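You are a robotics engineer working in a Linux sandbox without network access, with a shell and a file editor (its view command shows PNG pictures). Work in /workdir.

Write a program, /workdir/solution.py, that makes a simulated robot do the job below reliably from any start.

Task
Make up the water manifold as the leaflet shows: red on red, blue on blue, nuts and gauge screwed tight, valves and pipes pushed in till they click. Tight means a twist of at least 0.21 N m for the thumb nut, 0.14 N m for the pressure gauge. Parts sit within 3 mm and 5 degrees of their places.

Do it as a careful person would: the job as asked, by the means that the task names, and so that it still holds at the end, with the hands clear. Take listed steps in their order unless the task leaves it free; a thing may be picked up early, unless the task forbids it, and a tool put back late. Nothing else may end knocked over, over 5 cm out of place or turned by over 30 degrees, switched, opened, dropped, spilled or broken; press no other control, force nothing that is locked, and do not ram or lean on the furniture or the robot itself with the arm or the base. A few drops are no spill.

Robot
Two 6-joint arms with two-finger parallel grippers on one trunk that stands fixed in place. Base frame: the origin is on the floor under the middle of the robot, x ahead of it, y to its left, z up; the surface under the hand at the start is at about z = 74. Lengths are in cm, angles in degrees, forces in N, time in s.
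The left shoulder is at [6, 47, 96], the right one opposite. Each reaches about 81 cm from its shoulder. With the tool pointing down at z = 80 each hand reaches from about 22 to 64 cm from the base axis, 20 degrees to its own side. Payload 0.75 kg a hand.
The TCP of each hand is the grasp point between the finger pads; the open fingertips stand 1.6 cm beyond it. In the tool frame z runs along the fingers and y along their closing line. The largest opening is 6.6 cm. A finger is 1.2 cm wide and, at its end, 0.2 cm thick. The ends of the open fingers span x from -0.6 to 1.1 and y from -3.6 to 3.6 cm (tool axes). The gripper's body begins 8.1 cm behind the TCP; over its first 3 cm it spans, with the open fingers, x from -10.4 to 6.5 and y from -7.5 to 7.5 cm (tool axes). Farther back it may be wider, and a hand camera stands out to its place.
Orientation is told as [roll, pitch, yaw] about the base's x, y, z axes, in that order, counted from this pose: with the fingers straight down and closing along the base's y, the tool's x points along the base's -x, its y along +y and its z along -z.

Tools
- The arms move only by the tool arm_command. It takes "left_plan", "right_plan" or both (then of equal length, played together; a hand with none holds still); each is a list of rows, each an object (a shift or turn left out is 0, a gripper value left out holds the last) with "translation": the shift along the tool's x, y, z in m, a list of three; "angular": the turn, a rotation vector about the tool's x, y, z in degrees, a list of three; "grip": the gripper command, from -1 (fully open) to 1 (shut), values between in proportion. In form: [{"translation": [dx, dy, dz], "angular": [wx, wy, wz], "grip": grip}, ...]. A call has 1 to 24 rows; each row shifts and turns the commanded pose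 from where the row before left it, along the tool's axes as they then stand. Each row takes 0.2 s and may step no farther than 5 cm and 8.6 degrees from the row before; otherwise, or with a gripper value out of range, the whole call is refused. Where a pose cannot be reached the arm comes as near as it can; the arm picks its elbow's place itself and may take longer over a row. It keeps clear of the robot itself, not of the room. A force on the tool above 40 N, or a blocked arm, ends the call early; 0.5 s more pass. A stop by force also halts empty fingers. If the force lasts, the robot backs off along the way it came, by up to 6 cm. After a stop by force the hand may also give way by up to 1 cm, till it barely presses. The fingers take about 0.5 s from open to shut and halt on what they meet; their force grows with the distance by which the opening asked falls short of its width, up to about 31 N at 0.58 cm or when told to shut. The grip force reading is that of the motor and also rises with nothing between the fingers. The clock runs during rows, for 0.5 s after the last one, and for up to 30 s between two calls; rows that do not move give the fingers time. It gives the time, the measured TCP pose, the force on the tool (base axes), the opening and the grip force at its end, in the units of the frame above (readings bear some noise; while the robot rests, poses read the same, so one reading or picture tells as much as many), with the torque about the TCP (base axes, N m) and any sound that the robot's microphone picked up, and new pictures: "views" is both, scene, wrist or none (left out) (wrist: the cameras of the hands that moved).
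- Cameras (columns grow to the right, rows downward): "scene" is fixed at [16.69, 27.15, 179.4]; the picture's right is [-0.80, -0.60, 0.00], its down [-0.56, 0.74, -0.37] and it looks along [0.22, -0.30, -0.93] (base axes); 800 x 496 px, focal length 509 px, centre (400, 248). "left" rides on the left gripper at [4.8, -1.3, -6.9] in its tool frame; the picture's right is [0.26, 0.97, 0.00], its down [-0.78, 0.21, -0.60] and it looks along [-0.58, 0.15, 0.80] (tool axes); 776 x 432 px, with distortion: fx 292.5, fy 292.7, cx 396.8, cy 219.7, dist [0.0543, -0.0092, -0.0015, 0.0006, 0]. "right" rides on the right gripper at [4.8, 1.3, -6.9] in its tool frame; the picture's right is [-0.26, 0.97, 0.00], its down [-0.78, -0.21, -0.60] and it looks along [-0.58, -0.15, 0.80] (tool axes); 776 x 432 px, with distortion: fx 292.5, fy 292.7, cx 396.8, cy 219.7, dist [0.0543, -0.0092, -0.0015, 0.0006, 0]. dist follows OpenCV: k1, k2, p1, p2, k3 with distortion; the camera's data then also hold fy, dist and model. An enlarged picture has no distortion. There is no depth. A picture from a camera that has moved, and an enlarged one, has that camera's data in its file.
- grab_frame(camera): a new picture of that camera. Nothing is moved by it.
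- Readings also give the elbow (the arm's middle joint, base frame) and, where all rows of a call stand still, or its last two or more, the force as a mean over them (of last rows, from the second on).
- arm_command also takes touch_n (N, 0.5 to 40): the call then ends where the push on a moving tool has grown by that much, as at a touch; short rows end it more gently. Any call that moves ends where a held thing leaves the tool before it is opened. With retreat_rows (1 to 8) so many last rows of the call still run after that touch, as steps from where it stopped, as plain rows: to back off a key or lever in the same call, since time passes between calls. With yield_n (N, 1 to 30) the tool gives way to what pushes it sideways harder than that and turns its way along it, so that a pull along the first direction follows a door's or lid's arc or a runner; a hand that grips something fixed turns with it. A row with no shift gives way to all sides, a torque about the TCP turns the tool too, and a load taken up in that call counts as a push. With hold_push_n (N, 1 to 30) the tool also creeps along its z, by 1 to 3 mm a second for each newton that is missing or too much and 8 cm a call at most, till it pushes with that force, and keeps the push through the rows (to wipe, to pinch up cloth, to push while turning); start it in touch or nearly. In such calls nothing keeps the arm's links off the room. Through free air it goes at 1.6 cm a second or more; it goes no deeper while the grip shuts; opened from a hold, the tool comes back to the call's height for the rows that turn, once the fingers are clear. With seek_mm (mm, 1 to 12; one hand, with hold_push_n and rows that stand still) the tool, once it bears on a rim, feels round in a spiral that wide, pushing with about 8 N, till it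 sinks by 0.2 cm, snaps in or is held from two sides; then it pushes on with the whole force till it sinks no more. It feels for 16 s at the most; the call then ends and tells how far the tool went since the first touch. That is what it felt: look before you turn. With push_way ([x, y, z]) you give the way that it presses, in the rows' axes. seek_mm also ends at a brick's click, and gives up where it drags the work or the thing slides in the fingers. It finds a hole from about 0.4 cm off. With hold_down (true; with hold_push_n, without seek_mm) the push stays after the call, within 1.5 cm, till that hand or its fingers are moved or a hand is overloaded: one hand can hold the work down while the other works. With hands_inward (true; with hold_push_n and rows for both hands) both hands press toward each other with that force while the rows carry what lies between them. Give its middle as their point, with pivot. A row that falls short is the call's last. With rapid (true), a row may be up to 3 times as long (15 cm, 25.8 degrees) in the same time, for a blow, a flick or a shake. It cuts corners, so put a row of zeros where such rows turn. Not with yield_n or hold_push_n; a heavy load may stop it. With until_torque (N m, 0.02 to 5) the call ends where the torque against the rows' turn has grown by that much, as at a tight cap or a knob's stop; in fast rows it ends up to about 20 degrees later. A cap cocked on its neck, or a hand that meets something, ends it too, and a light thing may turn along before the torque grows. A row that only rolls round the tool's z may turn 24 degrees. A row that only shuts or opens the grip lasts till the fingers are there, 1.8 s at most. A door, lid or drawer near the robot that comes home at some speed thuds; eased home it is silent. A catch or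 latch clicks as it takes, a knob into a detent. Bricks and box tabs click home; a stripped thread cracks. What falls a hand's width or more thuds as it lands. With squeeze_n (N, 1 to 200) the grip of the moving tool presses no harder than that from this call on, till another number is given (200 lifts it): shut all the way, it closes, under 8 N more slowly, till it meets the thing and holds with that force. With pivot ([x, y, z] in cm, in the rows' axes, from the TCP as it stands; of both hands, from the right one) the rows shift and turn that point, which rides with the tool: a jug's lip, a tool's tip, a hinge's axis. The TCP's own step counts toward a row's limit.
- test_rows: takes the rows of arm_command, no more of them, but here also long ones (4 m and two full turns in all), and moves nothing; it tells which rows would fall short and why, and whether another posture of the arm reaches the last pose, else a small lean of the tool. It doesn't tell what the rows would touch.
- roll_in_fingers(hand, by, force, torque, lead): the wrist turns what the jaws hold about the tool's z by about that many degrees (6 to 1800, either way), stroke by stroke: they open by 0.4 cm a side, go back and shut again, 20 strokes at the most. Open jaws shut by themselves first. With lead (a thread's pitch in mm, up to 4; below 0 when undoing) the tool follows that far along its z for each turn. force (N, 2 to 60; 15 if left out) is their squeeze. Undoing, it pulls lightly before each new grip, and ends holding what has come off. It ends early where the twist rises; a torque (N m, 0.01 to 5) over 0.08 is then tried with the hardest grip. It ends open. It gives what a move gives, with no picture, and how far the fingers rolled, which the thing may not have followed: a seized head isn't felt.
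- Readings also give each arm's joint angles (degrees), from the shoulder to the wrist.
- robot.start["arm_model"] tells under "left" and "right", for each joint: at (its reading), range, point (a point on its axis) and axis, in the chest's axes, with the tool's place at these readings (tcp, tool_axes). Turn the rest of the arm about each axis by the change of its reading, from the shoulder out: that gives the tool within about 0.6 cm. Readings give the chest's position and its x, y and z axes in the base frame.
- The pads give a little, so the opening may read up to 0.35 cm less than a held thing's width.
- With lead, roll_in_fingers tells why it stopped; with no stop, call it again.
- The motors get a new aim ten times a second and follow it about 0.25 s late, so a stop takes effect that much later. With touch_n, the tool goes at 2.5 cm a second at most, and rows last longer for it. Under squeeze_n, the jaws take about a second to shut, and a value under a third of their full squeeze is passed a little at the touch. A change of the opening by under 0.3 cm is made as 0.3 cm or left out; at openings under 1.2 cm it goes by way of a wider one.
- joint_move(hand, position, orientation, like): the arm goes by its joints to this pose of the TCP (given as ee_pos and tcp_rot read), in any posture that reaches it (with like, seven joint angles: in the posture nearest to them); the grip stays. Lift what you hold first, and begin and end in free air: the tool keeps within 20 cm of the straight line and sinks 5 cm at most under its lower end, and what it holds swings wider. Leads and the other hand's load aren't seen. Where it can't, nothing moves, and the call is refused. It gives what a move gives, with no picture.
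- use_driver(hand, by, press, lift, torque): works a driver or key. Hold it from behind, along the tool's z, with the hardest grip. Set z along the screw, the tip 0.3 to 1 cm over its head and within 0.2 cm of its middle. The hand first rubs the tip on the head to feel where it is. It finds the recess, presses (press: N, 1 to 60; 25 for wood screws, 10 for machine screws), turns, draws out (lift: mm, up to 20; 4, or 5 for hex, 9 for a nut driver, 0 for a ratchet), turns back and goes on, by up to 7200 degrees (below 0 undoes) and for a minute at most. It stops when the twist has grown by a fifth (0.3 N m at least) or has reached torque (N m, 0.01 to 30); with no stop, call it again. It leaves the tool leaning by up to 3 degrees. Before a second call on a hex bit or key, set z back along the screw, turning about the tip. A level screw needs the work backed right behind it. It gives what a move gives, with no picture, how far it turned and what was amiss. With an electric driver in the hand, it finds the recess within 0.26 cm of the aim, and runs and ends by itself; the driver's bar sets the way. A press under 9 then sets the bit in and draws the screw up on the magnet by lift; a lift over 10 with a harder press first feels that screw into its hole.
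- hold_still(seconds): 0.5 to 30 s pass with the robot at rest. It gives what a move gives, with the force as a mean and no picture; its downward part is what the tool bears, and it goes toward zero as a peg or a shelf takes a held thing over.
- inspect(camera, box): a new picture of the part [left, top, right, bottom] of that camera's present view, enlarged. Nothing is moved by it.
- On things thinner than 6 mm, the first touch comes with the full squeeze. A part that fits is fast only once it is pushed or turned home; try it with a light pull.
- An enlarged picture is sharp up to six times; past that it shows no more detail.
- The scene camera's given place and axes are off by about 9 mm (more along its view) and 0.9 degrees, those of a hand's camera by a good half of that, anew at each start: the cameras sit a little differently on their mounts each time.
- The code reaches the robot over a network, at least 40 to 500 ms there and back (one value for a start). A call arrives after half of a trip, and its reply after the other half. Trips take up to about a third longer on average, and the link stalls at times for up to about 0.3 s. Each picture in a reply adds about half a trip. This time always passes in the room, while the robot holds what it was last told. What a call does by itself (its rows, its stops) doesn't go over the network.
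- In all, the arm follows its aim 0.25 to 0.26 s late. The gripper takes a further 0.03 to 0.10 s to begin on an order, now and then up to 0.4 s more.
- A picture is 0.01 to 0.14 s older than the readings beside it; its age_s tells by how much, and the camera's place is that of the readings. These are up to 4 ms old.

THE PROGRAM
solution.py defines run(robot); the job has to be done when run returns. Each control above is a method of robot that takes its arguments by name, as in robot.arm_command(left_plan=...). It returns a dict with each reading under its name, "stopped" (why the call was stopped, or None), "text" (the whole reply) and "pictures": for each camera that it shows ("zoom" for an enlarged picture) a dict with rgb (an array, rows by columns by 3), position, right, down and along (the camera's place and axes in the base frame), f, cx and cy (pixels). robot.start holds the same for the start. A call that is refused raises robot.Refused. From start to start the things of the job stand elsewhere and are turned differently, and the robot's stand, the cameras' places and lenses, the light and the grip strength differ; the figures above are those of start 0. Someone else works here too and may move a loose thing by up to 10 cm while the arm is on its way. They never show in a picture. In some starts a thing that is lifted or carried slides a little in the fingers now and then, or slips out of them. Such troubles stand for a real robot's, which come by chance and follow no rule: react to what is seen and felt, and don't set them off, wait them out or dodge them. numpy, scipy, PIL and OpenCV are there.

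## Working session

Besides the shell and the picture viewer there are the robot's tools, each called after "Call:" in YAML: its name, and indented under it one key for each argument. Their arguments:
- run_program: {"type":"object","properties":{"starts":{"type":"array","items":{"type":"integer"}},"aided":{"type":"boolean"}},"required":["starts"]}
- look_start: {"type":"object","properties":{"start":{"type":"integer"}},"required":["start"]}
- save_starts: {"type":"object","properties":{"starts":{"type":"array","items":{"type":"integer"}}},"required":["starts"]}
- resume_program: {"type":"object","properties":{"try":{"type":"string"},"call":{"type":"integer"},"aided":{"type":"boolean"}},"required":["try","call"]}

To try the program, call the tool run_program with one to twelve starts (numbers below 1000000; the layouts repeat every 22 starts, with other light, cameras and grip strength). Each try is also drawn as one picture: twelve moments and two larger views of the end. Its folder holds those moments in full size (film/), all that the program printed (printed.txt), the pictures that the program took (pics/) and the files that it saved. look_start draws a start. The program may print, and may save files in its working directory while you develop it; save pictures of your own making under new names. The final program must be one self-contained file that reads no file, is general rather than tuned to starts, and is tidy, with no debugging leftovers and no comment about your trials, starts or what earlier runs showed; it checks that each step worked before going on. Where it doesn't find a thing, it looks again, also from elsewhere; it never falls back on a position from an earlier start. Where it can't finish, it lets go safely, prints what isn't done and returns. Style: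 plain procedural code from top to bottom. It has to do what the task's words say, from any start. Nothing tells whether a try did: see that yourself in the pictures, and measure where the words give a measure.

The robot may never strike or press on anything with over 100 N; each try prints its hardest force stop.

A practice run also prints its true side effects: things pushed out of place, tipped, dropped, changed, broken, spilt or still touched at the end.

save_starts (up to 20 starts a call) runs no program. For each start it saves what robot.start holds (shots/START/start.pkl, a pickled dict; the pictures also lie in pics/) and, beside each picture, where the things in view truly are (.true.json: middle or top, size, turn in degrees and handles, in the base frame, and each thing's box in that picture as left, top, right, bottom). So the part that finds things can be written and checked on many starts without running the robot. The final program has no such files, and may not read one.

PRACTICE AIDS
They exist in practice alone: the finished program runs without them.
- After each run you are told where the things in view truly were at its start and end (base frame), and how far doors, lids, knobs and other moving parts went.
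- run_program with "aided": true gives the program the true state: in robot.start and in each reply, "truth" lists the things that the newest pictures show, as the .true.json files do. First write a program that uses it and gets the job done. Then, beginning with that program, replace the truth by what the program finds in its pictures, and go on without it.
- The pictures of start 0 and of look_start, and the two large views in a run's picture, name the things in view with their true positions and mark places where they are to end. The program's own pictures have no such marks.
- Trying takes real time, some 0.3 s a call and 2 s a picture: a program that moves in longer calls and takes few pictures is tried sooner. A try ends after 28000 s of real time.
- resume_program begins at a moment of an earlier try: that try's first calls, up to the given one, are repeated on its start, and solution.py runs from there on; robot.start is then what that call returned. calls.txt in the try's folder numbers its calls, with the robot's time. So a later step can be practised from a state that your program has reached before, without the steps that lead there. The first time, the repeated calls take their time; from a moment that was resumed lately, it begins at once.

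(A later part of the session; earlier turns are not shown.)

```bash
cd /workdir; cat src/k_find.py src/m_main.py
```

```text
# ---------------------------------------------------------------- finding things

ZOOM = 3
TELLING = np.where(np.isin(sorted(LOOKS), (RED, BLUE)), 2.0, 1.0)
# The ways in which each kind can rest: how far it is tipped over, and how far it is rolled about its own z.
RESTS = {'valve': [(0, 0), (180, 0), *[(90, roll) for roll in (25, 74, 135, 225, 286, 335)]],
         'pipe': [(0, 0), (180, 0), (90, 0)], 'nut': [(0, 0), (180, 0), (90, 0)],
         'gauge': [(0, 0), (180, 0), (50, 0), (90, 0)], 'bar': [(0, 0), (90, 90)], 'header': [(0, 0), (90, 0), (-90, 0)]}


def grid_over(x, y, z):
    return np.stack(np.meshgrid(x, y, z, indexing='ij'), -1).reshape(-1, 3)


def balanced(view, fingers=()):
    """The view with its colours corrected so that the table's wood has its usual colour."""
    pixels = project(view, grid_over(np.arange(32, 68), np.arange(-55, 60), TABLE))
    wood = np.median(look_up(view.rgb, pixels[None, in_view(view, pixels)])[0], 0)
    view.features, view.fingers = colour_features(view.rgb * (LOOKS[WOOD][0] / wood).astype(np.float32)), list(fingers)
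    return view


def scene_view(robot):
    """A sharp view from the scene camera, put together from enlarged pictures with their exposures matched."""
    plain = robot.grab_frame(camera='scene')['pictures']['scene']
    size = np.array(plain['rgb'].shape[1::-1])
    whole = dict(plain, dist=None, rgb=cv2.resize(plain['rgb'], size * ZOOM), **{key: ZOOM * plain[key] for key in ('f', 'cx', 'cy')})
    for tile in product(range(ZOOM), repeat=2):
        (left, top), (right, bottom) = (np.multiply(tile, size // ZOOM - 1) + [(0, 0), size // ZOOM + 3]).tolist()
        part = robot.inspect(camera='scene', box=[left, top, right, bottom])['pictures']['zoom']
        gain = np.median(plain['rgb'][top:bottom, left:right] / (cv2.resize(part['rgb'], (right - left, bottom - top)) + 0.5), (0, 1))
        scale = whole['f'] / part['f']
        shift = [whole[key] - 0.5 - scale * (part[key] - 0.5) for key in ('cx', 'cy')]
        cv2.warpAffine(np.clip(part['rgb'] * gain, 0, 255).astype(np.uint8), np.c_[scale * np.eye(2), shift], size * ZOOM,
                       whole['rgb'], borderMode=cv2.BORDER_TRANSPARENT)
    return balanced(make_view(whole))


def patch_of(view, others, middle, half, cell):
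    """A level square of the view, cell by cell: how much better each material fits there than the things known."""
    offsets = np.arange(-round(half / cell), round(half / cell) + 1) * cell
    points, eye = middle + grid_over(offsets, offsets, 0), view.pose[:3, 3]
    pixels, rays = project(view, points), unit(points - eye)
    distance, expected, _ = cast(others, eye, rays)
    features = look_up(view.features, pixels.reshape(len(offsets), -1, 2)).reshape(-1, 1, 3)
    density = np.exp(-0.5 * (((features - COLOUR) / SPREAD) ** 2).sum(-1)) / SPREAD.prod(1)
    likeness = density / (density + 0.08 * density.max(1, keepdims=True) + 0.3)
    explained = likeness[np.arange(len(rays)), expected]
    shown = in_view(view, pixels) & (expected != PAPER) & (expected != HAND)
    gains = (likeness - np.maximum(explained, 0.4)[:, None]) / 0.6 * shown[:, None] * TELLING
    return Record(eye=eye, rays=rays, side=len(offsets), gains=gains.astype(np.float32), distance=distance,
                  expected=expected, shown=shown)


def extent_of(view, group):
    """The middle of some things, half the side of the level square that they cover in the view, and a fitting cell size."""
    corners, eye = np.concatenate([box_corners(thing) for thing in group]), view.pose[:3, 3]
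    middle = corners.mean(0)
    cast_down = eye + (corners - eye) * (middle - eye)[2] / np.minimum((corners - eye)[:, 2:], -1)
    half = norm(cast_down - middle, axis=1).max()
    return middle, half, np.clip(half / 24, 0.2, 1.2)


def evidence(view, group, others):
    """How much of the view is better explained with these things than without, and how much of it they cover (cm2)."""
    middle, half, cell = extent_of(view, group)
    patch = patch_of(view, others, middle, half, cell)
    distance, material, _ = cast(group, patch.eye, patch.rays)
    seen = np.flatnonzero((distance < patch.distance + 0.05) & (material != patch.expected) & patch.shown)
    return patch.gains[seen, material[seen]].sum() * cell ** 2, len(seen) * cell ** 2


def moved_copies(group, at):
    """Copies of things, moved together so that the first has this pose."""
    return [make_thing(thing.kind, thing.colour, at @ inverse(group[0].pose) @ thing.pose) for thing in group]


def rest_poses(thing, spot):
    """The poses in which a thing can lie or stand at a spot, in all directions."""
    skin, poses = skin_of(thing.kind, thing.colour), []
    for tip, roll in RESTS.get(thing.kind, [(0, 0)]):
        same_all_round = tip % 180 == 0 and thing.kind in ('pipe', 'nut', 'gauge')
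        yaws = range(0, 360, 360 if same_all_round else 15 if thing.kind in TIGHT or thing.kind in SUNK else 6)
        for yaw in range(-30, 31, 5) if thing.kind == 'leaflet' else yaws:
            rotation = turn(Z * yaw) @ turn(X * tip) @ turn(Z * roll)
            points = skin @ rotation.T
            poses.append(pose(spot - np.r_[points.mean(0)[:2], points[:, 2].min()], rotation))
    return poses


def sweep(view, group, others, spot, reach):
    """Tries a group of things in every rest pose at every place near a spot; gives the best scores with their poses."""
    rests = [moved_copies(group, at) for at in rest_poses(group[0], spot)]
    middle = extent_of(view, rests[0])[0]
    half = max(extent[1] + norm(extent[0] - middle) for extent in (extent_of(view, rest) for rest in rests))
    cell = np.clip(half / 24, 0.25, 1.2)
    margin = round(reach / cell)
    patch = patch_of(view, others, middle, half + (margin + 2) * cell, cell)
    side, found = patch.side - 2 * margin, []
    floor = np.where(patch.expected == WOOD, -0.5, -0.1)[:, None]
    gains = np.ascontiguousarray(np.maximum(patch.gains, floor).T.reshape(-1, patch.side, patch.side), np.float32)
    rays = patch.rays.reshape(patch.side, -1, 3)[margin:-margin, margin:-margin].reshape(-1, 3)
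    for rest in rests:
        distance, material, _ = (values.reshape(side, side) for values in cast(rest, patch.eye, rays))
        inside = np.isfinite(distance).astype(np.float32)
        masks = {index: (material == index).astype(np.float32) for index in set(material.flat) - {WOOD, ANY}}
        ring = cv2.dilate(inside, np.ones((7, 7))) - cv2.dilate(inside, np.ones((3, 3)))
        alike = sum(np.maximum(gains[index], 0) * mask.sum() for index, mask in masks.items())
        scores = sum(cv2.matchTemplate(gains[index], mask, cv2.TM_CCORR) for index, mask in masks.items())
        scores -= cv2.matchTemplate(alike, ring / ring.sum(), cv2.TM_CCORR)
        for _ in range(2):
            x, y = np.unravel_index(scores.argmax(), scores.shape)
            found.append((scores[x, y] * cell ** 2, shifted(rest[0].pose, np.array([x - margin, y - margin, 0]) * cell)))
            scores[max(x - 10, 0):x + 11, max(y - 10, 0):y + 11] = -np.inf
    return found


def best_apart(found, most):
    """The best scored poses, no two of them alike."""
    chosen = []
    for score, at in sorted(found, key=lambda pair: -pair[0]):
        if score > 0.5 and len(chosen) < most and all(max(np.divide(gap(at, other), (2.5, 40))) > 1 for other in chosen):
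            chosen.append(at)
    return chosen


def rest_on(room, thing, eye, tilts=(0,)):
    """Slides a thing along the line of sight till it lies on what is under it, at the tilt that brings it lowest."""
    skin, options = skin_of(thing.kind, thing.colour), []
    middle, rises = apply(thing.pose, skin.mean(0)), np.arange(-14, 14, 0.05)
    sight, across = (eye - middle) / (eye - middle)[2], np.cross(Z, thing.pose[:3, :3] @ GRIP.get(thing.kind, [Z])[-1])
    for tilt in tilts:
        at = about(pose(middle), np.r_[0, 0, 0, across * tilt]) @ thing.pose
        points = apply(at, skin[::len(skin) // 150 + 1]) + rises[:, None, None] * sight
        rise = rises[(points[..., 2] >= top_at(room, points)).all(1).argmax()]
        options.append((rise + 0.02 * abs(tilt), shifted(at, rise * sight)))
    return min(options, key=lambda option: option[0])[1]


def try_pose(view, room, group, others, at, hole=None):
    """Fits a group of things to the view, starting from a pose in a hole or on the open ground, and scores the result."""
    copies, eye, kind = moved_copies(group, at), view.pose[:3, 3], group[0].kind
    tilt = 8 * (abs(at[2, 2]) < 0.95 and kind != 'nut')
    for scale in (1, 0.4):
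        rolls_down = kind == 'valve' and abs(copies[0].pose[2, 2]) < 0.15 and -0.65 < copies[0].pose[2, 1] < 0.65
        if rolls_down:
            copies = moved_copies(group, rolled_down(copies[0].pose))
        if not hole and kind not in BASES:
            copies = moved_copies(group, rest_on(room, copies[0], eye, range(-36, 37, 4) if tilt and scale == 1 else (0,)))
        spread = np.diag([0.15 if hole else 0.6] * 2 + [0.3 * bool(hole and hole.seat), tilt, tilt, 15 if kind in (*SUNK, *TIGHT) else 2.5])
        if tilt and not rolls_down:
            spread[3:, 2] = 2 * tilt * copies[0].pose[:3, :3] @ GRIP[kind][2]
        result = fit(view, copies, [freedom(copies, pose(centre_of(copies[0])), scale * spread)], others, [0])
        copies = moved_copies(group, result.poses[0])
    return Record(thing=group[0], copies=copies, hole=hole, share=result.share)


def holes_for(job, part):
    """The tray holes and the seats into which a lost part may have slid."""
    seats = [seat for seat in open_seats(job) if (seat.kind, seat.colour, seat.part) == (part.kind, part.colour, None)]
    return [place for place in [place_of(job, seat) for seat in seats] + free_holes(job, part) if not is_lost(place.base)]


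def place_under(job, part):
    """The hole or seat in which a part stands, or else the open ground."""
    for place in holes_for(job, part):
        offset = (part.pose - pose_of(place))[:3, 3]
        if part.pose[2, 2] > 0.95 and norm(offset[:2]) < 0.7 and offset[2] < place.depth + 0.3:
            return place
    return make_place(base_under(job, centre_of(part)), None)


def trials_for(job, view, room, thing, spots, reach):
    """The likeliest poses of a lost thing in a view."""
    group, known = group_of(job, thing), standing(job) + view.fingers
    holes = holes_for(job, thing)
    scores = [evidence(view, moved_copies(group, pose_of(hole)), known)[0] for hole in holes]
    trials = [try_pose(view, room, group, known, pose_of(hole), hole) for hole, score in zip(holes, scores)
              if score > max(0.5, 0.8 * max(scores))]
    count = sum(other.lost and other.shape is thing.shape for other in job.things)
    for coarse in best_apart([pair for spot in spots for pair in sweep(view, group, known, spot, reach)], 2 * count + 1):
        middle = centre_of(moved_copies(group, coarse)[0])
        for at in best_apart(sweep(view, group, known, np.r_[middle[:2], TABLE], 0.25 * reach), 2):
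            trials.append(try_pose(view, room, group, known, at))
    return trials


def convincing(job, view, trial):
    """Whether a trial explains enough of the view, better than the same part in the other colour, and lies on the table."""
    found = trial.copies[0]
    if centre_of(found)[0] < table_edge(job) - 3:
        return False
    if found.kind in BASES:
        return trial.gain > 30
    twins = [make_thing(found.kind, colour, found.pose) for colour in SIDE if found.colour not in (None, colour)]
    rivals = [evidence(view, [twin], standing(job) + view.fingers)[0] for twin in twins]
    return trial.share > SEEN and trial.gain > max([(0.1 if trial.share > 0.6 else 0.2) * trial.area, 1.5] + rivals)


def find(job, view, spots, reach, kinds=RESTS):
    """Looks for the lost things of these kinds within reach of the spots, and keeps the best matches first."""
    room = make_room(standing(job))
    room.tops = cv2.erode(room.tops, np.ones((5, 5)))
    lost = {name_of(thing): thing for thing in job.things if thing.lost and thing.kind in kinds}
    trials = [trial for thing in lost.values() for trial in trials_for(job, view, room, thing, spots, reach)]
    while trials:
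        for trial in trials:
            trial.gain, trial.area = evidence(view, trial.copies, standing(job) + view.fingers)
        best = max(trials, key=lambda trial: trial.gain * (trial.share + 0.3 + 0.2 * bool(trial.hole)))
        thing = next(thing for thing in job.things if thing.lost and thing.shape is best.thing.shape)
        debug('trial', name_of(thing), convincing(job, view, best), best.hole and best.hole.base.kind, best.gain, best.area, best.share, best.copies[0].pose[:3, 3], best.copies[0].pose[2, :3])  #dbg
        if convincing(job, view, best):
            move_group(job, thing, best.copies[0].pose @ inverse(thing.pose))
            thing.lost = False
            if thing.kind not in BASES:
                come_to_rest(thing, place_under(job, thing))
        trials = [trial for trial in without(trials, [best]) if trial.gain > 1.5
                  and any(thing.lost and thing.shape is trial.thing.shape for thing in job.things)]


def table_edge(job):
    """The x of the table's front edge, judged from the trays."""
    return np.mean([centre_of(tray)[0] - 20 for tray in of_kind(job, 'tray') if not tray.lost] or [0])


def check_places(job, view):
    """Fits the scene camera and all things to the view together; things that are not in their places are lost."""
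    things = standing(job)
    loose = [thing for thing in top_down(job) if not thing.seat]
    freedoms = [freedom(group_of(job, thing), pose(centre_of(thing)), slack_of(thing) * (1, 1, 0, 1, 1, 1) * (6 if thing.kind in BASES else 0.5))
                for thing in loose]
    wide = [1 + index for index, thing in enumerate(loose) if thing.kind in ('board', 'tray') and job.camera is not None]
    result = fit(view, things, [freedom(things, view.pose, (0.5, 0.5, 0.9, 0.6, 0.6, 0.6))] + freedoms, (), wide, 4000)
    job.camera = view.pose = inverse(result.moves[0]) @ view.pose
    poses = inverse(result.moves[0]) @ result.poses
    for thing in loose:
        if result.shares[index_of(things, thing)] > SEEN or thing.kind in BASES:
            move_group(job, thing, poses[index_of(things, thing)] @ inverse(thing.pose))
    for thing in top_down(job):
        clamped = thing.seat and (thing.seat.fast or (thing.seat.done and any(seat.fast for seat in job.seats)))
        if thing.kind != 'tray' and not is_lost(thing) and not clamped:
            group = group_of(job, thing)
            gain, area = evidence(view, group, without(standing(job), group))
            debug('check', name_of(thing), gain, area, result.shares[index_of(things, thing)])  #dbg
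            if area > 2 and gain < (-0.3 if result.shares[index_of(things, thing)] > 0.3 else 0.3) * area:
                lose(thing)


def survey(job):
    """Finds everything with the scene camera, while the arms are parked."""
    view = scene_view(job.robot)
    view.pose = view.pose if job.camera is None else job.camera
    find(job, view, grid_over(48, (-36, 0, 36), TABLE), 20, ('board', 'tray'))
    if any(tray.lost for tray in of_kind(job, 'tray')):
        raise Setback('the trays are not seen')
    between = np.mean([centre_of(tray) for tray in of_kind(job, 'tray')], 0)
    find(job, view, grid_over(between[0] + 30, between[1], TABLE), 14, ('leaflet',))
    check_places(job, view)
    find(job, view, grid_over(48, (-36, 0, 36), TABLE), 20, ('board',))
    for _ in range(2):
        find(job, view, grid_over((36, 66), np.arange(-60, 61, 30), TABLE), 16)


def search_with_hands(job, kind):
    """Looks for lost parts of a kind with the hand cameras, from several places, till one is found."""
    lost = [thing for thing in of_kind(job, kind) if thing.lost]
    for arm in job.arms[::job.random.choice((-1, 1))]:
        for spot in job.random.permutation(grid_over(table_edge(job) + np.array([9, 30]), arm.side * np.array([0, 22, 44]), TABLE)):
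            if all(thing.lost for thing in lost):
                travel(job, arm, viewing_pose(arm, spot))
                view = balanced(look(job, arm), fingers_of(arm, tool_pose(arm)))
                find(job, view, spot + grid_over((-9, 0, 9), (-9, 0, 9), 0), 5.5, (kind,))
        park(job, arm)


def make_things():
    """The things of the job, all still to be found. The parts are looked for in their trays first."""
    table, board, leaflet = (make_thing(kind, None, pose(Z * TABLE)) for kind in ('table', 'board', 'leaflet'))
    things = [table, board, leaflet]
    for colour in SIDE:
        tray = make_thing('tray', colour, table.pose)
        things.append(tray)
        for kind, slot, hole in tray_slots(colour):
            things.append(make_thing(kind, colour if kind in ('header', 'valve', 'pipe') else None, tray.pose @ slot))
            come_to_rest(things[-1], make_place(tray, slot, SUNK[kind] if hole else 0.0))
    for thing in things:
        thing.lost = thing.kind in BASES
    return things


# ---------------------------------------------------------------- the job

MOST_SETBACKS_IN_A_ROW, MOST_SETBACKS = 9, 40


def open_and_rise(job, arm):
    """Takes the load off the hand, opens it a little and lifts it clear."""
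    follow(job, arm, [arm.joints], free=False)
    set_opening(job, arm, min(arm.width + 1.4, OPEN) if arm.width > 1 else 0)
    glide(job, arm, raised(arm, tool_pose(arm), 4), step=0.8)


def put_aside(job, arm):
    """Puts the held part in a free hole, down on clear ground, or else back where it was taken."""
    part = arm.held
    glide(job, arm, raised(arm, tool_pose(arm), 3), step=0.8)
    set_opening(job, arm, 0, squeeze_n=200)
    still_held(arm)
    room = make_room(standing(job))
    places = free_holes(job, part) * (job.doubt < 4) + flat_rests(job, room, part)
    choice = best_place(arm, Record(room=room, hold=inverse(arm.hold), places=places, left=[place.cost for place in places]))
    place, spin = choice or (arm.origin, np.eye(4))
    if place.depth and job.doubt < 6:
        put(job, arm, place, spin)
        return
    travel(job, arm, raised(arm, tool_over(arm, place, spin, place.depth), 1 + SAG_MARGIN))
    settle(job, arm, tool_over(arm, place, spin, place.depth + 0.8), 0.15)
    lower(job, arm, place, spin, -0.5)
    let_go(job, arm, place)


def clear_hands(job):
    """Empties both hands safely and parks them out of the scene camera's way."""
    for arm in job.arms:
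        if arm.held and arm.held.base is None and job.doubt < 10:
            put_aside(job, arm)
        if gap(tool_pose(arm), parking_pose(arm))[0] > 6:
            if arm.held and arm.held.base is None:
                lose(arm.held)
            arm.held = None
            open_and_rise(job, arm)
            park(job, arm)


def start_job(robot):
    job = Record(robot=robot, arms=[make_arm(robot.start, name) for name in ('left', 'right')], things=make_things(),
                 seats=make_seats(), random=np.random.default_rng(0), doubt=0, camera=None, heard='', board_placed=False)
    for arm in job.arms:
        arm.command = parking_pose(arm)
        angles = Rotation.from_matrix(arm.command[:3, :3] @ TOOL_DOWN).as_euler('xyz', True)
        take_readings(job, robot.joint_move(hand=arm.name, position=arm.command[:3, 3].tolist(), orientation=angles.tolist()))
    return job


def next_seat(job):
    """The seat to work on: one that is begun, else the one farthest from the arms, or another if that goes badly."""
    def nearness(seat):
        return not seat.part, -min(norm(pose_of(place_of(job, seat))[:3, 3] - arm.shoulder) for arm in job.arms)

    seats = sorted(open_seats(job), key=nearness)
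    return seats[job.doubt // 6 % len(seats)]


def work(job):
    """Looks at the whole table, then goes on with the leaflet's steps till all are done or one goes wrong."""
    clear_hands(job)
    survey(job)
    say('survey; lost', [name_of(thing) for thing in job.things if thing.lost])  #dbg
    if of_kind(job, 'board')[0].lost:
        raise Setback('the board is not seen')
    for arm in job.arms:
        if not arm.has_bearings:
            get_bearings(job, arm)
    for kind in {seat.kind for seat in open_seats(job)} if job.board_placed else RESTS:
        if any(thing.lost for thing in of_kind(job, kind)):
            search_with_hands(job, kind)
    if not job.board_placed:
        save_state(job)  #dbg
        place_board(job)
        return
    while open_seats(job):
        save_state(job)  #dbg
        seat = next_seat(job)
        fill(job, seat)
        job.doubt *= not seat.done


def run(robot):
    job = start_job(robot)
    for _ in range(MOST_SETBACKS):
        try:
            finished = not open_seats(job)
            work(job)
            if finished and not open_seats(job):
                break
        except Exception as setback:
            say('SETBACK', setback if isinstance(setback, Setback) else 'CRASH ' + repr(setback) + __import__('traceback').format_exc())  #dbg
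            print(f'Trying again: {setback}')
            for arm in job.arms:
                arm.failures, arm.target = arm.failures[-12:] + [arm.target] * (arm.target is not None), None
            job.doubt += 2
            if job.doubt >= 2 * MOST_SETBACKS_IN_A_ROW:
                break
    try:
        job.doubt = 6
        clear_hands(job)
    except Exception as setback:
        print(f'The hands could not be cleared: {setback}')
    missing = [name_of(seat) for seat in job.seats if not seat.done]
    print('Not done: ' + ', '.join(missing) if missing else 'The manifold is made up.')
```

```bash
cd /workdir; cat src/i_plan.py
```

```text
# ---------------------------------------------------------------- planning grasps and hand-overs

LEAST_REACH_LEFT, RISE, NARROWING, REGRASP_COST, MAKESHIFT_COST = 2.6, 4.0, 0.7, 14.0, 25.0
LEANS = (-90, -75, -60, -50, -40, -30, -20, -10, 0, 10, 20, 30, 40, 50, 60, 75, 90)
FULL_TURN = range(0, 360, 15)
# For each kind: its width between the fingers, how much wider they open, and the axis about which it is round or long.
GRIP = {'valve': (2.45, 1.4, Z), 'pipe': (1.5, 1.7, Z), 'nut': (3.1, 1.4, Z), 'gauge': (4.8, 1.6, Z),
        'header': (2.4, 2.6, X), 'bar': (2.4, 1.4, Y), 'board': (3.04, 1.4, Z)}


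def width_for(kind, holds):
    """A part's width between the fingers, for tool poses in its frame."""
    if kind != 'valve':
        return np.full(holds.shape[:-2], GRIP[kind][0])
    height = (holds @ np.r_[PAD, 1])[..., 2]
    return np.select([height < 2, (height < 6) & (np.abs(holds[..., 1, 1]) > 0.79)], [1.5, 3.62], GRIP[kind][0])


def opening_for(kind, holds):
    return width_for(kind, holds) + GRIP[kind][1]


def pinch(point, azimuth, lean, roll=0):
    """The tool's pose, in a part's frame, in which the pads meet at this point."""
    return pose(point, turn(Z * azimuth) @ turn(X * roll) @ tool_rotation(0, lean)) @ pose(-PAD)


def closes_freely(shape, tool, width):
    """Whether nothing that sticks out of the part gets between the fingers."""
    x, y, z = apply(inverse(tool), shape.edges[:, :3]).T
    x0, x1, inner, _ = finger_section(z)
    between = (z < 1.85) & (x > x0 - 0.25) & (x < x1 + 0.25) & (np.abs(y) < OPEN / 2)
    return not (between & (np.abs(y) > width / 2 + inner + 0.15)).any()


def makeshift_ways(heights, azimuths):
    """Holds with the very tips, from the side or from the foot, for a part that lies far off or near to something."""
    return [((0, 0, z) - short * pinch((0, 0, z), azimuth, lean)[:3, 2], azimuth, lean, 0, MAKESHIFT_COST + 20 * short)
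            for z in heights for azimuth in azimuths for short in (0.25, 0.55)
            for lean in (*range(-150, -60, 20), *range(70, 160, 20))]


def valve_ways():
    """A valve is held beside its handle or across it. It is best held by the flats of its socket, and not seen end-on."""
    beside = [((0, 0, z), azimuth, lean, 0, (lean / 25) ** 2 + (z < 6) / 2 + (azimuth % 45 == 0))
              for z in (5.9, 6.8) for azimuth in np.arange(0, 360, 22.5) for lean in LEANS[1:-1] if abs(wrap(azimuth, 180)) > 40]
    beside = [way for way in beside if closes_freely(shape_of('valve', RED), pinch(*way[:4]), GRIP['valve'][0] + 0.1)]
    across = [(turn(Z * (side + off)) @ (-0.25 * np.sign(lean), (-0.6, 0.6)[side > 0], 4.7), side + off, lean, 0,
               (lean / 35) ** 2 + (off / 15) ** 2 + 1 if abs(lean) <= 90 else MAKESHIFT_COST)
              for side in (0, 180) for off in range(-30, 31, 10) for lean in (-135, -110, *LEANS, 110, 135)]
    return [(*way[:4], way[4] + 3 * (angle_between(apply(pinch(*way[:4]), CAMERA) - Z * VALVE_TOP, Z) < 20))
            for way in beside + across] + makeshift_ways((0.9, 7.1), FULL_TURN)


@cache
def grasps_of(kind, colour):
    """The ways to hold a part: tool poses in its frame with their costs, and the turns that leave the part the same."""
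    spins = [np.eye(4)]
    if kind == 'header':
        ways = [((0.3, 0, 2.5), azimuth, lean, roll, (lean / 30) ** 2 + (roll / 25) ** 2)
                for azimuth in (0, 180) for lean in LEANS[3:-3] for roll in range(-30, 31, 10)]
        ways += [((PORT_X[1], 0, 5.0), azimuth, lean, 0, 50) for azimuth in (90, 270) for lean in LEANS[2:-2]]
    elif kind == 'bar':
        spins.append(flat_pose(0, 0, 0, 180))
        ways = [((0, y, 1.15 + abs(roll) / 40), 90, lean, roll, (lean / 30) ** 2 + abs(y) / 2 + (roll / 4) ** 2)
                for y in (-3, 0, 3) for lean in LEANS[3:-3] for roll in (-14, -7, 0, 7, 14)]
    elif kind == 'board':
        ways = [((x, y, BOARD_HEIGHT + 1.2), azimuth, lean, 0, (lean / 15) ** 2) for x in (-STUD_X, STUD_X)
                for y in (-ROW_Y, ROW_Y) for azimuth in (90, 270) for lean in LEANS[4:-4]]
    elif kind == 'valve':
        ways = valve_ways()
    else:
        spins = [flat_pose(0, 0, 0, azimuth) for azimuth in FULL_TURN]
        heights = {'pipe': (6.0, 7.4), 'nut': (1.35,), 'gauge': (3.2,)}[kind]
        ways = [((0, 0, z), 0, lean, 0, (lean / 25) ** 2 + (z > 7)) for z in heights for lean in LEANS]
        ways += [((0, 0, heights[0]), 0, lean, 0, 15) for lean in (-3, 3)] * (kind in TIGHT) + makeshift_ways((heights[0] - 0.3,), (0,))
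        ways = [way for way in ways if closes_freely(shape_of(kind, colour), pinch(*way[:4]), GRIP[kind][0] + 0.1)]
    return Record(tools=np.array([pinch(*way[:4]) for way in ways]), costs=np.array([way[4] for way in ways]),
                  spins=np.array(spins))


def posture_costs(arm, tools):
    """How awkward each of these tool poses is for the arm; infinite where it can't get there."""
    joints, left = true_joints(arm, tools)
    joints = joints - arm.errors[OFFSETS]
    inside = np.minimum(joints - JOINT_LOW, JOINT_HIGH - joints).min(-1)
    cost = (np.maximum(6.5 - left, 0) / 1.6) ** 2 + (np.maximum(25 - joints[..., 4], 0) / 8) ** 2
    cost += (np.maximum(25 - inside, 0) / 15) ** 2 + (np.maximum(left - 25, 0) / 6) ** 2
    beside = stand_clearance(arm, tools)
    cost += np.maximum(4.5 - beside, 0) ** 2 + (np.maximum(LEAST_REACH_LEFT + 0.8 - left, 0) / 0.25) ** 2
    return np.where((inside > 6) & (joints[..., 4] > 10) & (left > LEAST_REACH_LEFT) & (beside > 1.5), cost, np.inf), joints


def reach_costs(arm, tools):
    """The cost of coming down to each of these tool poses from above; it is higher where something went wrong before."""
    (low, low_joints), (high, high_joints) = posture_costs(arm, tools), posture_costs(arm, pose(Z * RISE) @ tools)
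    camera_rise = tools[..., 2, :3] @ arm.mount[:3, 2]
    cost = (low + high) / 2 + (np.maximum(camera_rise + 0.6, 0) / 0.3) ** 2
    for failed in arm.failures:
        cost += 8 * ((norm((tools - failed)[..., :3, 3], axis=-1) < 2.5) & (norm((tools - failed)[..., :3, :3], axis=(-2, -1)) < 0.45))
    return np.where(np.abs(high_joints - low_joints).max(-1) < 45, cost, np.inf)


@cache
def room_of_part(kind, colour, up):
    """A room with nothing but the part, afloat, with this direction of its own upward; and the part's pose in it."""
    at = pose(Z * (TABLE + 16), Rotation.align_vectors([Z], [up])[0].as_matrix())
    return make_room([make_thing(kind, colour, at)]), at


def own_clearance(part, at, holds):
    """The gap between a part at this pose and the open hand, at each of these tool poses in its frame."""
    room, afloat = room_of_part(part.kind, part.colour, tuple(at[2, :3].round(1)))
    return hand_clearance(room, afloat @ holds, opening_for(part.kind, holds))


def grasp_costs(room, arm, part, at, tools):
    """The cost of taking or leaving the part, at this pose, with each of the tool poses given in its frame.

    A grasp that is only clear with the fingers less open and a little higher costs much more.
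    """
    costs = reach_costs(arm, at @ tools)
    reached = np.isfinite(costs)
    if room is not None and reached.any():
        holds = tools[reached]
        openings, own_gaps = opening_for(part.kind, holds), 3 * own_clearance(part, at, holds)
        gaps = np.minimum(arm_clearance(room, arm, at @ holds, openings), own_gaps)
        extra, tight = np.where(gaps > 0.1, 1 / np.maximum(gaps, 0.2) ** 2, np.inf), (gaps <= 0.1) & (own_gaps > 0.1)
        if tight.any():
            extra[tight] = np.where(arm_clearance(room, arm, shifted(at, Z * 0.3) @ holds[tight], openings[tight] - NARROWING) > 0.1, 45, np.inf)
        costs[reached] += extra
    return costs


def make_place(base, at, depth=0.0, cost=0.0, seat=None):
    """A place for a part: on what, where on that, and how deep it has to be lowered into it."""
    return Record(base=base, at=at, depth=depth, cost=cost, seat=seat)


def pose_of(place):
    return place.base.pose @ place.at


def can_screw(holds):
    return holds[..., 2, 2] < -0.99


def place_costs(room, arm, part, place, holds):
    """The costs of the holds (tool poses in the part's frame) at a place, for each spin of the part."""
    costs = grasp_costs(room, arm, part, pose_of(place), grasps_of(part.kind, part.colour).spins[:, None] @ holds)
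    if place.seat and part.kind in TIGHT:
        costs[:, ~can_screw(holds)] += np.inf if place.seat.part else REGRASP_COST
    return costs


def free_holes(job, part):
    """The empty holes in the trays that can keep this part upright."""
    taken, places = np.array([thing.pose[:3, 3] for thing in without(standing(job), [part])]), []
    for tray in of_kind(job, 'tray') * (part.kind in SUNK):
        for kind, slot, hole in tray_slots(tray.colour):
            fits = hole and (kind != 'gauge' or part.kind == 'gauge')
            if fits and norm(taken - apply(tray.pose, slot[:3, 3]), axis=1).min() > 1.5:
                depth = SUNK[part.kind] + 1.2 * (part.kind == 'gauge' != kind)
                places += [make_place(tray, flat_pose(*slot[:2, 3], TRAY_HEIGHT - depth, yaw), depth, (kind != part.kind) / 2)
                           for yaw in range(0, 360, 45 if part.kind == 'valve' else 360)]
    return places


def flat_rests(job, room, part):
    """Clear flat spots on the trays and on the table between them where the part can lie as it lay.

    A header is set upright, another part that stands on its head is laid on its side, and a lying part that has to
    be stood up mostly gets its top turned toward a shoulder.
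    """
    (left, right), places, random = of_kind(job, 'tray'), [], np.random.default_rng(job.doubt)
    most = 100 + 50 * job.doubt
    skin, stands_up = skin_of(part.kind, part.colour), part.kind in (*SUNK, *TIGHT) and is_lying(part)
    on_head = stands_up and part.attitude[2, 2] < -0.7
    attitude = np.eye(3) if part.kind == 'header' else turn(Y * 90) if on_head else part.attitude
    if part.kind == 'valve' and stands_up:
        attitude = rolled_down(pose(rotation=turn(Y * np.copysign(90, -attitude[2, 0]))))[:3, :3]
    for attempt in range(40 * most):
        ends = [apply(tray.pose, (random.uniform(-14, 14), 0, 0)) for tray in (left, right)]
        spot = ends[0] + random.beta(0.45, 0.45) * (ends[1] - ends[0])
        toward = azimuth_of(job.arms[attempt % 2].shoulder - spot) - azimuth_of(attitude[:, 2])
        yaw = random.normal(toward, 30) if stands_up and attempt % 6 > 1 + 2 * on_head else random.uniform(0, 360)
        at = pose(spot, turn(Z * yaw) @ attitude) @ pose(-skin.mean(0))
        points = apply(at, skin)
        tops = top_at(room, points)
        lift = Z * (tops.max() - points[:, 2].min())
        if np.ptp(tops) < 0.1 and clearance(room, points + lift + Z * 0.3) > 1.2:
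            base = base_under(job, spot)
            places.append(make_place(base, inverse(base.pose) @ shifted(at, lift), cost=1 + 20 * (part.kind in SUNK and not stands_up)))
            if len(places) == most:
                break
    return places


def covers(thing, point):
    local = apply(inverse(thing.pose), point)[:2]
    return bool((local > thing.shape.low[:2]).all() and (local < thing.shape.high[:2]).all())


def base_under(job, point):
    return next((thing for thing in standing(job) if thing.kind in ('tray', 'board') and covers(thing, point)), job.things[0])


def is_lying(part):
    return part.attitude[2, 2] < 0.7


def plan_route(job, part, goals, with_rests):
    """The cheapest way to bring a part to one of the goals, by way of rests where one grasp won't do.

    Gives the first arm and grasp, and all places with the cost that is left once the part is there.
    """
    room, grasps = room_without(job, part), grasps_of(part.kind, part.colour)
    picks = np.array([grasp_costs(room, arm, part, part.pose, grasps.spins[:, None] @ grasps.tools) for arm in job.arms])
    useful = (grasps.costs < MAKESHIFT_COST) | np.isfinite(picks).any((0, 1))
    holds, hold_costs = grasps.tools[useful], grasps.costs[useful] + job.doubt * job.random.random((2, useful.sum()))
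    places = goals + (free_holes(job, part) + flat_rests(job, room, part) if with_rests else [])
    costs = np.array([[place_costs(room, arm, part, place, holds).min(0) for place in places] for arm in job.arms])
    fees = np.array([place.cost + REGRASP_COST * (index >= len(goals)) for index, place in enumerate(places)])
    left = np.where(np.arange(len(places)) < len(goals), fees, np.inf)
    for _ in range(4):
        onward = (costs + left[:, None]).min(1) + hold_costs
        left[len(goals):] = ((costs + onward[:, None]).min((0, 2)) + fees)[len(goals):]
    totals = picks[..., useful] + onward[:, None]
    arm, spin, grasp = np.unravel_index(totals.argmin(), totals.shape)
    return Record(part=part, cost=totals.min(), arm=job.arms[arm], spin=grasps.spins[spin], hold=holds[grasp],
                  places=places, left=left, room=room)


def best_route(job, parts, goals):
    """The cheapest route of any of these parts."""
    routes = [plan_route(job, part, goals, False) for part in parts]
    if min(route.cost for route in routes) > 1.3 * REGRASP_COST and not parts[0].seat:
        routes = [plan_route(job, part, goals, True) for part in parts]
    route = min(routes, key=lambda route: route.cost)
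    if not np.isfinite(route.cost):
        raise Setback(f'no way to carry the {name_of(route.part)} was found')
    return route


def best_place(arm, route):
    """Where to bring the part as it truly sits in the hand, or nearly so, and with which spin; None if nowhere."""
    holds = np.array([inverse(arm.hold), route.hold])
    doubts = [0, 8 if max(np.divide(gap(*holds), (0.8, 20))) < 1 else np.inf]
    totals = np.array([(place_costs(route.room, arm, arm.held, place, holds) + doubts).min(1) + left
                       for place, left in zip(route.places, route.left)])
    if not np.isfinite(totals).any():
        return None
    place, spin = np.unravel_index(totals.argmin(), totals.shape)
    return route.places[place], grasps_of(arm.held.kind, arm.held.colour).spins[spin]


def make_seats():
    """The parts' places on the board in the leaflet's order, each with the seat under it and how deep it goes in."""
    def seat(kind, colour, x, y, z, depth, under=None):
        return Record(kind=kind, colour=colour, at=flat_pose(x, y, BOARD_HEIGHT + z), depth=depth, under=under,
                      part=None, fast=False, done=False)

    headers = {colour: seat('header', colour, 0, side * ROW_Y, 0, 0.94) for colour, side in SIDE.items()}
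    clamped = STUD_TOP - BOARD_HEIGHT - BLOCK_HEIGHT
    bars = [seat('bar', None, x, 0, BLOCK_HEIGHT, clamped) for x in (-STUD_X, STUD_X)]
    nuts = [seat('nut', None, x, 0, BLOCK_HEIGHT + 1.2, clamped - 1.2) for x in (-STUD_X, STUD_X)]
    gauge = seat('gauge', None, GAUGE_X, ROW_Y, GAUGE_PORT_TOP - 0.8, 0.8, headers[BLUE])
    valves = [seat('valve', colour, x, side * ROW_Y, PORT_TOP - SUNK['valve'], SUNK['valve'], headers[colour])
              for colour, side in SIDE.items() for x in PORT_X]
    pipes = [seat('pipe', valve.colour, *valve.at[:2, 3], PORT_TOP + VALVE_TOP - SUNK['valve'] - 2.3, 2.3, valve) for valve in valves]
    return [*headers.values(), *bars, *nuts, gauge, *valves, *pipes]


def place_of(job, seat):
    """A seat as a place on the part under it, or on the board."""
    if seat.under:
        return make_place(seat.under.part, inverse(seat.under.at) @ seat.at, seat.depth, seat=seat)
    return make_place(of_kind(job, 'board')[0], seat.at, seat.depth, seat=seat)


def open_seats(job):
    """The unfinished seats of the leaflet's current step."""
    unfinished = [seat for seat in job.seats if not seat.done]
    return [seat for seat in unfinished if seat.kind == unfinished[0].kind]


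def parts_for(job, seat):
    """The parts that could go in a seat."""
    return [part for part in standing(job) if (part.kind, part.colour) == (seat.kind, seat.colour) and part.seat is None]


def part_for(job, seat):
    """The part that suits a seat best when the like seats get theirs too."""
    seats, parts = [other for other in open_seats(job) if other.colour == seat.colour and not other.part], parts_for(job, seat)
    costs = [[min(plan_route(job, part, [place_of(job, other)], False).cost, 2 * REGRASP_COST)
              + (norm((part.pose - pose_of(place_of(job, other)))[:3, 3]) / 20) ** 2 for part in parts] for other in seats]
    return [parts[column] for row, column in zip(*linear_sum_assignment(costs)) if seats[row] is seat]
```

```bash
cd /workdir; cat dev/t4.py; cat dev/dl.sh; cat dev/tr.py; ls -d */*027* 2>/dev/null | head -20
```

```text
exec(open('/workdir/dev/lib2.py').read())
if '-v' not in sys.argv: debug=lambda *a:None
say=lambda *a:print(*map(fmt,a))
def state(p):
    return load_state(Record(),p.replace(':','/state_')+'.pkl')
def why(job,part):
    room,g=room_without(job,part),grasps_of(part.kind,part.colour)
    holds=(g.spins[:,None]@g.tools).reshape(-1,4,4); tools=part.pose@holds
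    print(name_of(part),part.pose[:3,3],'axis',part.pose[:3,2],'y',part.pose[:3,1])
    for arm in job.arms:
        j,left=true_joints(arm,tools); r=reach_costs(arm,tools); c=grasp_costs(room,arm,part,part.pose,holds)
        gaps=arm_clearance(room,arm,tools,opening_for(part.kind,holds)); own=own_clearance(part,part.pose,holds)
        print(' ',arm.name,'dist %.1f'%norm((centre_of(part)-arm.shoulder)[:2]),'az %.0f'%azimuth_of(centre_of(part)-arm.shoulder),'axis az %.0f'%azimuth_of(part.pose[:3,2]),'n',len(holds),'reachable',np.isfinite(r).sum(),'clear',((gaps>.1)&(own>.03)).sum(),'both',np.isfinite(c).sum(), 'best left of clear',left[(gaps>.1)&(own>.03)].max(initial=-99).round(1))
        for i in np.argsort(c)[:4]:
            if np.isfinite(c[i]): print('    cost',c[i].round(1),'lean',angle_between(tools[i][:3,2],-Z).round(),'pad',apply(holds[i],PAD),'left',left[i].round(1))
#!/bin/bash
# dl.sh RUN lo hi [grep -v pattern]
awk -v a=$2 -v b=$3 '{n=substr($1,2)+0} n>=a && n<=b' /workdir/runs/$1/debug.txt | grep -Ev "  lag| check |${4:-XXXX}" | cut -c1-170
import pickle,sys,glob,numpy as np
# tr.py RUN name lo hi x y [r]: truth of things of that name near (x,y)
log=pickle.load(open(glob.glob(f'/workdir/runs/{sys.argv[1]}*/log.pkl')[0],'rb'))
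lo,hi=int(sys.argv[3]),int(sys.argv[4]); p=np.array([float(a) for a in sys.argv[5:7]]); r=float(sys.argv[7]) if len(sys.argv)>7 else 3
last=None
for n in range(lo,min(hi,len(log))+1):
    for t in log[n-1][2].get('truth') or []:
        c=t.get('centre') or t.get('top')
        if sys.argv[2] in t['name'] and (not len(p) or np.linalg.norm(np.array(c[:2])-p)<r):
            s=(c,t['yaw'],t.get('tilt'),t.get('foot_top_z'))
            if s!=last: print(n,t['name'],*s)
            last=s
runs/027_start33
runs/027_start35
runs/027_start37
runs/027_start41
runs/027_start45
runs/027_start46
runs/027_start47
runs/027_start48
runs/027_start49
runs/027_start50
runs/027_start51
runs/027_start53
```

```bash
cd /workdir; cat src/l_board.py
```

```text
# ---------------------------------------------------------------- sliding the board into reach

FRICTION_RADIUS, REGRIP_COST, OUT_OF_REACH_COST = 14.0, 9.0, 200.0
POCKETS, BOARD_FEET = grid_over((-STUD_X, STUD_X), (-ROW_Y, ROW_Y), 0), grid_over((-14.7, 14.7), (-8.2, 8.2), 0)
LATTICE = np.array([1.25, 1.25, 5.0])


def board_poses(states):
    return np.array([flat_pose(x, y, TABLE, yaw) for x, y, yaw in states])


def board_clearance(job, poses):
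    """The gap between the board and the trays or the table's front, at each of these poses."""
    corners = spread_out(poses, grid_over((-16.5, 16.5), (-10, 10), 0))
    gaps = [SIDE[tray.colour] * apply(inverse(tray.pose), corners)[..., 1] - 20.2 for tray in of_kind(job, 'tray')]
    return np.min([*gaps, corners[..., 0] - table_edge(job) + 6.5], (0, 2))


def foot_catches(job, starts, ends):
    """Whether a foot of the board that hangs over the table's edge has to come back between these poses."""
    before, after = (spread_out(poses, BOARD_FEET)[..., 0] - table_edge(job) for poses in (starts, ends))
    return ((before < 0.8) & (after > -2.5) & (after > before + 0.3)).any(-1)


def seat_costs(job, seat, poses):
    """How awkward it is to fill a seat, for each of these poses of the board."""
    grasps, part = grasps_of(seat.kind, seat.colour), make_thing(seat.kind, seat.colour)
    clear = own_clearance(part, np.eye(4), grasps.tools) > 0.04
    holds, places = grasps.tools[clear], [make_place(Record(pose=at), seat.at, seat=seat) for at in poses]
    placing = grasps.costs[clear] + [[place_costs(None, arm, part, place, holds).min(0) for arm in job.arms] for place in places]
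    picks = [[grasp_costs(None, arm, other, other.pose, grasps.spins[:, None] @ holds).min(0) for arm in job.arms]
             for other in parts_for(job, seat)]
    fetching = np.min(picks + [np.full(placing.shape[1:], REGRASP_COST * (1.5 if seat.kind in ('valve', 'pipe') else 4))], 0)
    costs = (placing + fetching).min((1, 2))
    return np.minimum(costs + (placing[..., can_screw(holds)].min((1, 2)) if seat.kind in TIGHT else 0), OUT_OF_REACH_COST)


def crowding_costs(job, poses):
    return 5 * np.maximum(2 - board_clearance(job, poses), 0) ** 2


def working_costs(job, poses):
    """How awkward the whole job is, for each of these poses of the board."""
    return 1.5 * sum(seat_costs(job, seat, poses) for seat in job.seats)


def pocket_costs(job, poses):
    """How awkward each pocket is to hold at each of these poses; the hand can lean along the board's y."""
    costs = []
    for arm, lean in product(job.arms, range(-30, 31, 10)):
        wrists = spread_out(poses, POCKETS + Y * HAND_LENGTH * np.sin(np.radians(lean)))
        away = norm((wrists - arm.shoulder)[..., :2], axis=-1)
        costs.append(np.where(away < 56.5, (np.maximum(away - 52, 0) / 2) ** 2 + (lean / 20) ** 2, np.inf))
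    return np.min(costs, 0)


def slide_moves(job, poses, shape):
    """The moves between the lattice's poses that a hand on one pocket can make, with taking and leaving it: from, to, costs.

    The fingers can hardly twist the board, so it has to turn as its friction makes it trail behind the hand.
    """
    cells, awkward, held = np.indices(shape).reshape(3, -1).T, pocket_costs(job, poses), np.arange(len(POCKETS) * len(poses))
    effort = (0.1 + 0.03 * job.doubt) * (1 + awkward / 3 + crowding_costs(job, poses)[:, None])
    levers, free = spread_out(poses, POCKETS) - poses[:, None, :3, 3], len(held) + held % len(poses)
    moves = [(free, held, REGRIP_COST / 2 + np.minimum(awkward.T.ravel(), 1e4)), (held, free, np.full(len(held), REGRIP_COST / 2))]
    for step in [np.array(step) for step in product(range(-2, 3), repeat=3) if any(step)]:
        starts = np.flatnonzero(((cells + step >= 0) & (cells + step < shape))[:, :2].all(1))
        ends = np.ravel_multi_index((cells[starts] + step).T, shape, mode='wrap')
        move = step * LATTICE * (1, 1, np.radians(FRICTION_RADIUS))
        twist = np.abs(move[2] - np.cross(levers[starts] + levers[ends], move)[..., 2] / 2 / FRICTION_RADIUS) / norm(move)
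        costs = norm(move) * (effort[starts] + effort[ends]) * (1 + (twist / 0.1) ** 2)
        costs += 3 * foot_catches(job, poses[starts], poses[ends])[:, None]
        row, pocket = np.nonzero((twist < 0.2) & np.isfinite(costs))
        moves.append((starts[row] + pocket * len(poses), ends[row] + pocket * len(poses), costs[row, pocket]))
    return moves


def plan_slides(job):
    """For a lattice of board poses, held at each pocket or free: the cost left to a good working place, and the next node."""
    corner = np.array([table_edge(job), np.mean([centre_of(tray)[1] for tray in of_kind(job, 'tray')]), 0])
    axes = [corner[0] + np.arange(5.5, 38.5, LATTICE[0]), corner[1] + np.arange(-12.5, 13, LATTICE[1]), np.arange(-180, 180, LATTICE[2])]
    states, shape = grid_over(*axes), [len(axis) for axis in axes]
    poses, count = board_poses(states), len(states)
    samples = [corner[0] + np.array([8, 10.5, 13, 15.5]), corner[1] + np.array([-2.5, 0, 2.5]), np.arange(-180, 181, 15)]
    tried = board_poses(grid_over(*samples))
    roomy, costs = board_clearance(job, tried) > -2, np.full(len(tried), 400.0)
    costs[roomy] = working_costs(job, tried[roomy])
    final = interpn(samples, costs.reshape(4, 3, -1), states, bounds_error=False, fill_value=1e4) + crowding_costs(job, poses)
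    free, goal = np.arange(count) + len(POCKETS) * count, (len(POCKETS) + 1) * count
    links = slide_moves(job, poses, shape) + [(free, np.full(count, goal), final)]
    starts, ends, weights = map(np.concatenate, zip(*links))
    left, onward = dijkstra(csr_matrix((weights, (ends, starts)), (goal + 1, goal + 1)), True, goal, return_predecessors=True)
    return Record(states=states, poses=poses, left=left, onward=onward)


def slides_ahead(slides, board, pocket):
    """The cost that is left with a hold on this pocket, the board's way to its place, and the part of it that is for this hold."""
    offsets, count = slides.states - np.r_[board.pose[:2, 3], yaw_of(board.pose)], len(slides.states)
    nodes = [pocket * count + norm(wrap(offsets) / LATTICE, axis=1).argmin()]
    while slides.onward[nodes[-1]] >= 0:
        nodes.append(slides.onward[nodes[-1]])
    layers, cells = np.divmod(np.array(nodes[1:-1], int), count)
    return slides.left[nodes[0]], slides.poses[cells], slides.poses[cells[np.logical_and.accumulate(layers == pocket)]]


def in_the_way(job, board, path):
    """The loose parts that the board would run into."""
    return [thing for thing in standing(job) if thing.kind in RESTS and root_of(thing).kind != 'tray'
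            and (np.abs(spread_out(inverse(path), box_corners(thing)))[..., :2] < board.shape.high[:2] + 2.5).all(-1).any()]


def next_slide(job, slides, board):
    """The arm and the hold on a pocket with which to slide the board on; None once that is not worth it."""
    room, grasps, options = room_without(job, board), grasps_of('board', None), []
    here = (working_costs(job, board.pose[None]) + crowding_costs(job, board.pose[None]))[0]
    for pocket, point in enumerate(POCKETS):
        left, path, stretch = slides_ahead(slides, board, pocket)
        near = norm((grasps.tools[:, :3, 3] - point)[:, :2], axis=1) < 2
        for arm in job.arms * bool(len(stretch) and left + REGRIP_COST / 2 + 8 * job.doubt < here):
            costs = np.array([grasp_costs(None, arm, board, at, grasps.tools[near]) for at in [board.pose, *stretch]])
            totals = np.where(np.logical_and.accumulate(np.isfinite(costs)), np.minimum(costs, 20), 25).mean(0)
            totals += sum(0.15 * grasp_costs(room, arm, board, at, grasps.tools[near]) for at in (board.pose, stretch[0]))
            totals += grasps.costs[near] + job.doubt * job.random.random()
            options.append(Record(cost=left + totals.min(), part=board, arm=arm, hold=grasps.tools[near][totals.argmin()],
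                                  spin=np.eye(4), room=room, pocket=pocket, path=path, stretch=stretch))
    best = min(options, key=lambda option: option.cost, default=None)
    say('slide?', board.pose[:2, 3], yaw_of(board.pose), 'here', here, best and (best.arm.name, best.pocket, round(best.cost), best.path[-1][:2, 3], round(yaw_of(best.path[-1]))))  #dbg
    return best if best and np.isfinite(best.cost) else None


def flattened(at):
    return flat_pose(*at[:2, 3], 0, yaw_of(at))


def drag_board(job, slides, route):
    """Slides the gripped board along its way, a short stretch and a look at a time, as far as this hold serves.

    The gripped end is lifted where a foot might catch on the table's edge.
    """
    arm, board, stretch = route.arm, route.part, route.stretch[:3]
    for _ in range(10):
        hold = flattened(inverse(board.pose) @ tool_pose(arm) @ inverse(route.hold)) @ route.hold
        path = list(takewhile(lambda at: np.isfinite(grasp_costs(route.room, arm, board, at, route.hold[None])[0]), stretch))
        debug('drag', board.pose[:2, 3], yaw_of(board.pose), 'slip', base_twist(route.hold, hold), len(stretch), len(path), arm.width, board_clearance(job, board.pose[None]))  #dbg
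        if not path or max(np.divide(gap(hold, route.hold), (0.9, 14))) > 1:
            return
        stations = np.array([board.pose, *path])
        if foot_catches(job, stations[:-1], stations[1:]).any() or job.doubt > 2:
            stations = [board.pose, *(pose(Z * 2.0) @ stations), path[-1]]
        stations = [joints_to_read(arm, at @ hold) for at in stations]
        reply = follow(job, arm, np.concatenate([np.linspace(a, b, 3)[1:] for a, b in zip(stations, stations[1:])]), free=False)
        board.pose = shifted(flattened(tool_pose(arm) @ inverse(hold)), Z * TABLE)
        look_at(job, arm, board, (0.4, 0.4, 0, 0, 0, 2.5))
        debug('  dragged', base_twist(path[-1], board.pose), joint_lag(arm) - arm.bias)  #dbg
        if reply['short'] or len(stretch) < 2:
            return
        stretch = slides_ahead(slides, board, route.pocket)[2][:3]


def place_board(job):
    """Slides the empty board to where the arms reach it well, after stowing the loose parts that are in its way."""
    board, slides, in_vain = of_kind(job, 'board')[0], plan_slides(job), 0
    for _ in range(24):
        route = next_slide(job, slides, board)
        lying = [part for part in standing(job) if part.kind in SUNK and is_lying(part)]
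        blocking = in_the_way(job, board, route.path) if route else []
        if stow(job, without(lying, blocking) + blocking):
            continue
        if blocking:
            raise Setback(f'the {name_of(blocking[0])} is in the way of the board')
        if not route:
            break
        if approach(job, route):
            before = slides_ahead(slides, board, route.pocket)[0]
            grip(job, route)
            drag_board(job, slides, route)
            open_and_rise(job, route.arm)
            look_at(job, route.arm, board)
            in_vain += slides_ahead(slides, board, route.pocket)[0] > before - 1
            if in_vain == 2:
                raise Setback('the board gets no nearer to its place')
    if any(seat_costs(job, seat, board.pose[None])[0] >= OUT_OF_REACH_COST for seat in job.seats):
        raise Setback('the board did not get within reach')
    job.board_placed, job.doubt = True, 0


def stow(job, parts):
    """Moves the part that is easiest to move into a hole of a tray, or on top of one; tells whether one could be moved."""
    options = []
    for part in parts:
        places = free_holes(job, part) or [place for place in flat_rests(job, room_without(job, part), part) if place.base.kind == 'tray']
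        for place in places:
            place.cost += 6 * (part.colour not in (None, place.base.colour))
        options.append((plan_route(job, part, places, True).cost, part, places))
    cost, part, places = min(options, key=lambda option: option[0], default=(np.inf, None, None))
    if np.isfinite(cost):
        carry(job, [part], places)
    return np.isfinite(cost)
```

```bash
cd /workdir; for s in 47 53; do echo == $s; grep -E "SETBACK|route|slide|survey|rested" runs/027_start$s/printed.txt | cut -c1-160 | tail -22; ls runs/027_start$s/state_* | sed 's/.*state_//' | sort -n | tr '\n' ' '; done
```

```text
== 47
31.pkl 52.pkl 75.pkl 143.pkl 176.pkl 180.pkl 207.pkl 211.pkl 239.pkl 244.pkl 274.pkl 296.pkl 302.pkl 365.pkl 369.pkl 447.pkl 474.pkl 535.pkl 549.pkl 559.pkl 569.pkl 579.pkl 589.pkl 599.pkl 609.pkl 619.pkl == 53
32.pkl 55.pkl 89.pkl 150.pkl 190.pkl 194.pkl 223.pkl 227.pkl 261.pkl 291.pkl 311.pkl 334.pkl 345.pkl 388.pkl 394.pkl 417.pkl 486.pkl 540.pkl 606.pkl 687.pkl 770.pkl 792.pkl 802.pkl 812.pkl 822.pkl 832.pkl 842.pkl 852.pkl 
```

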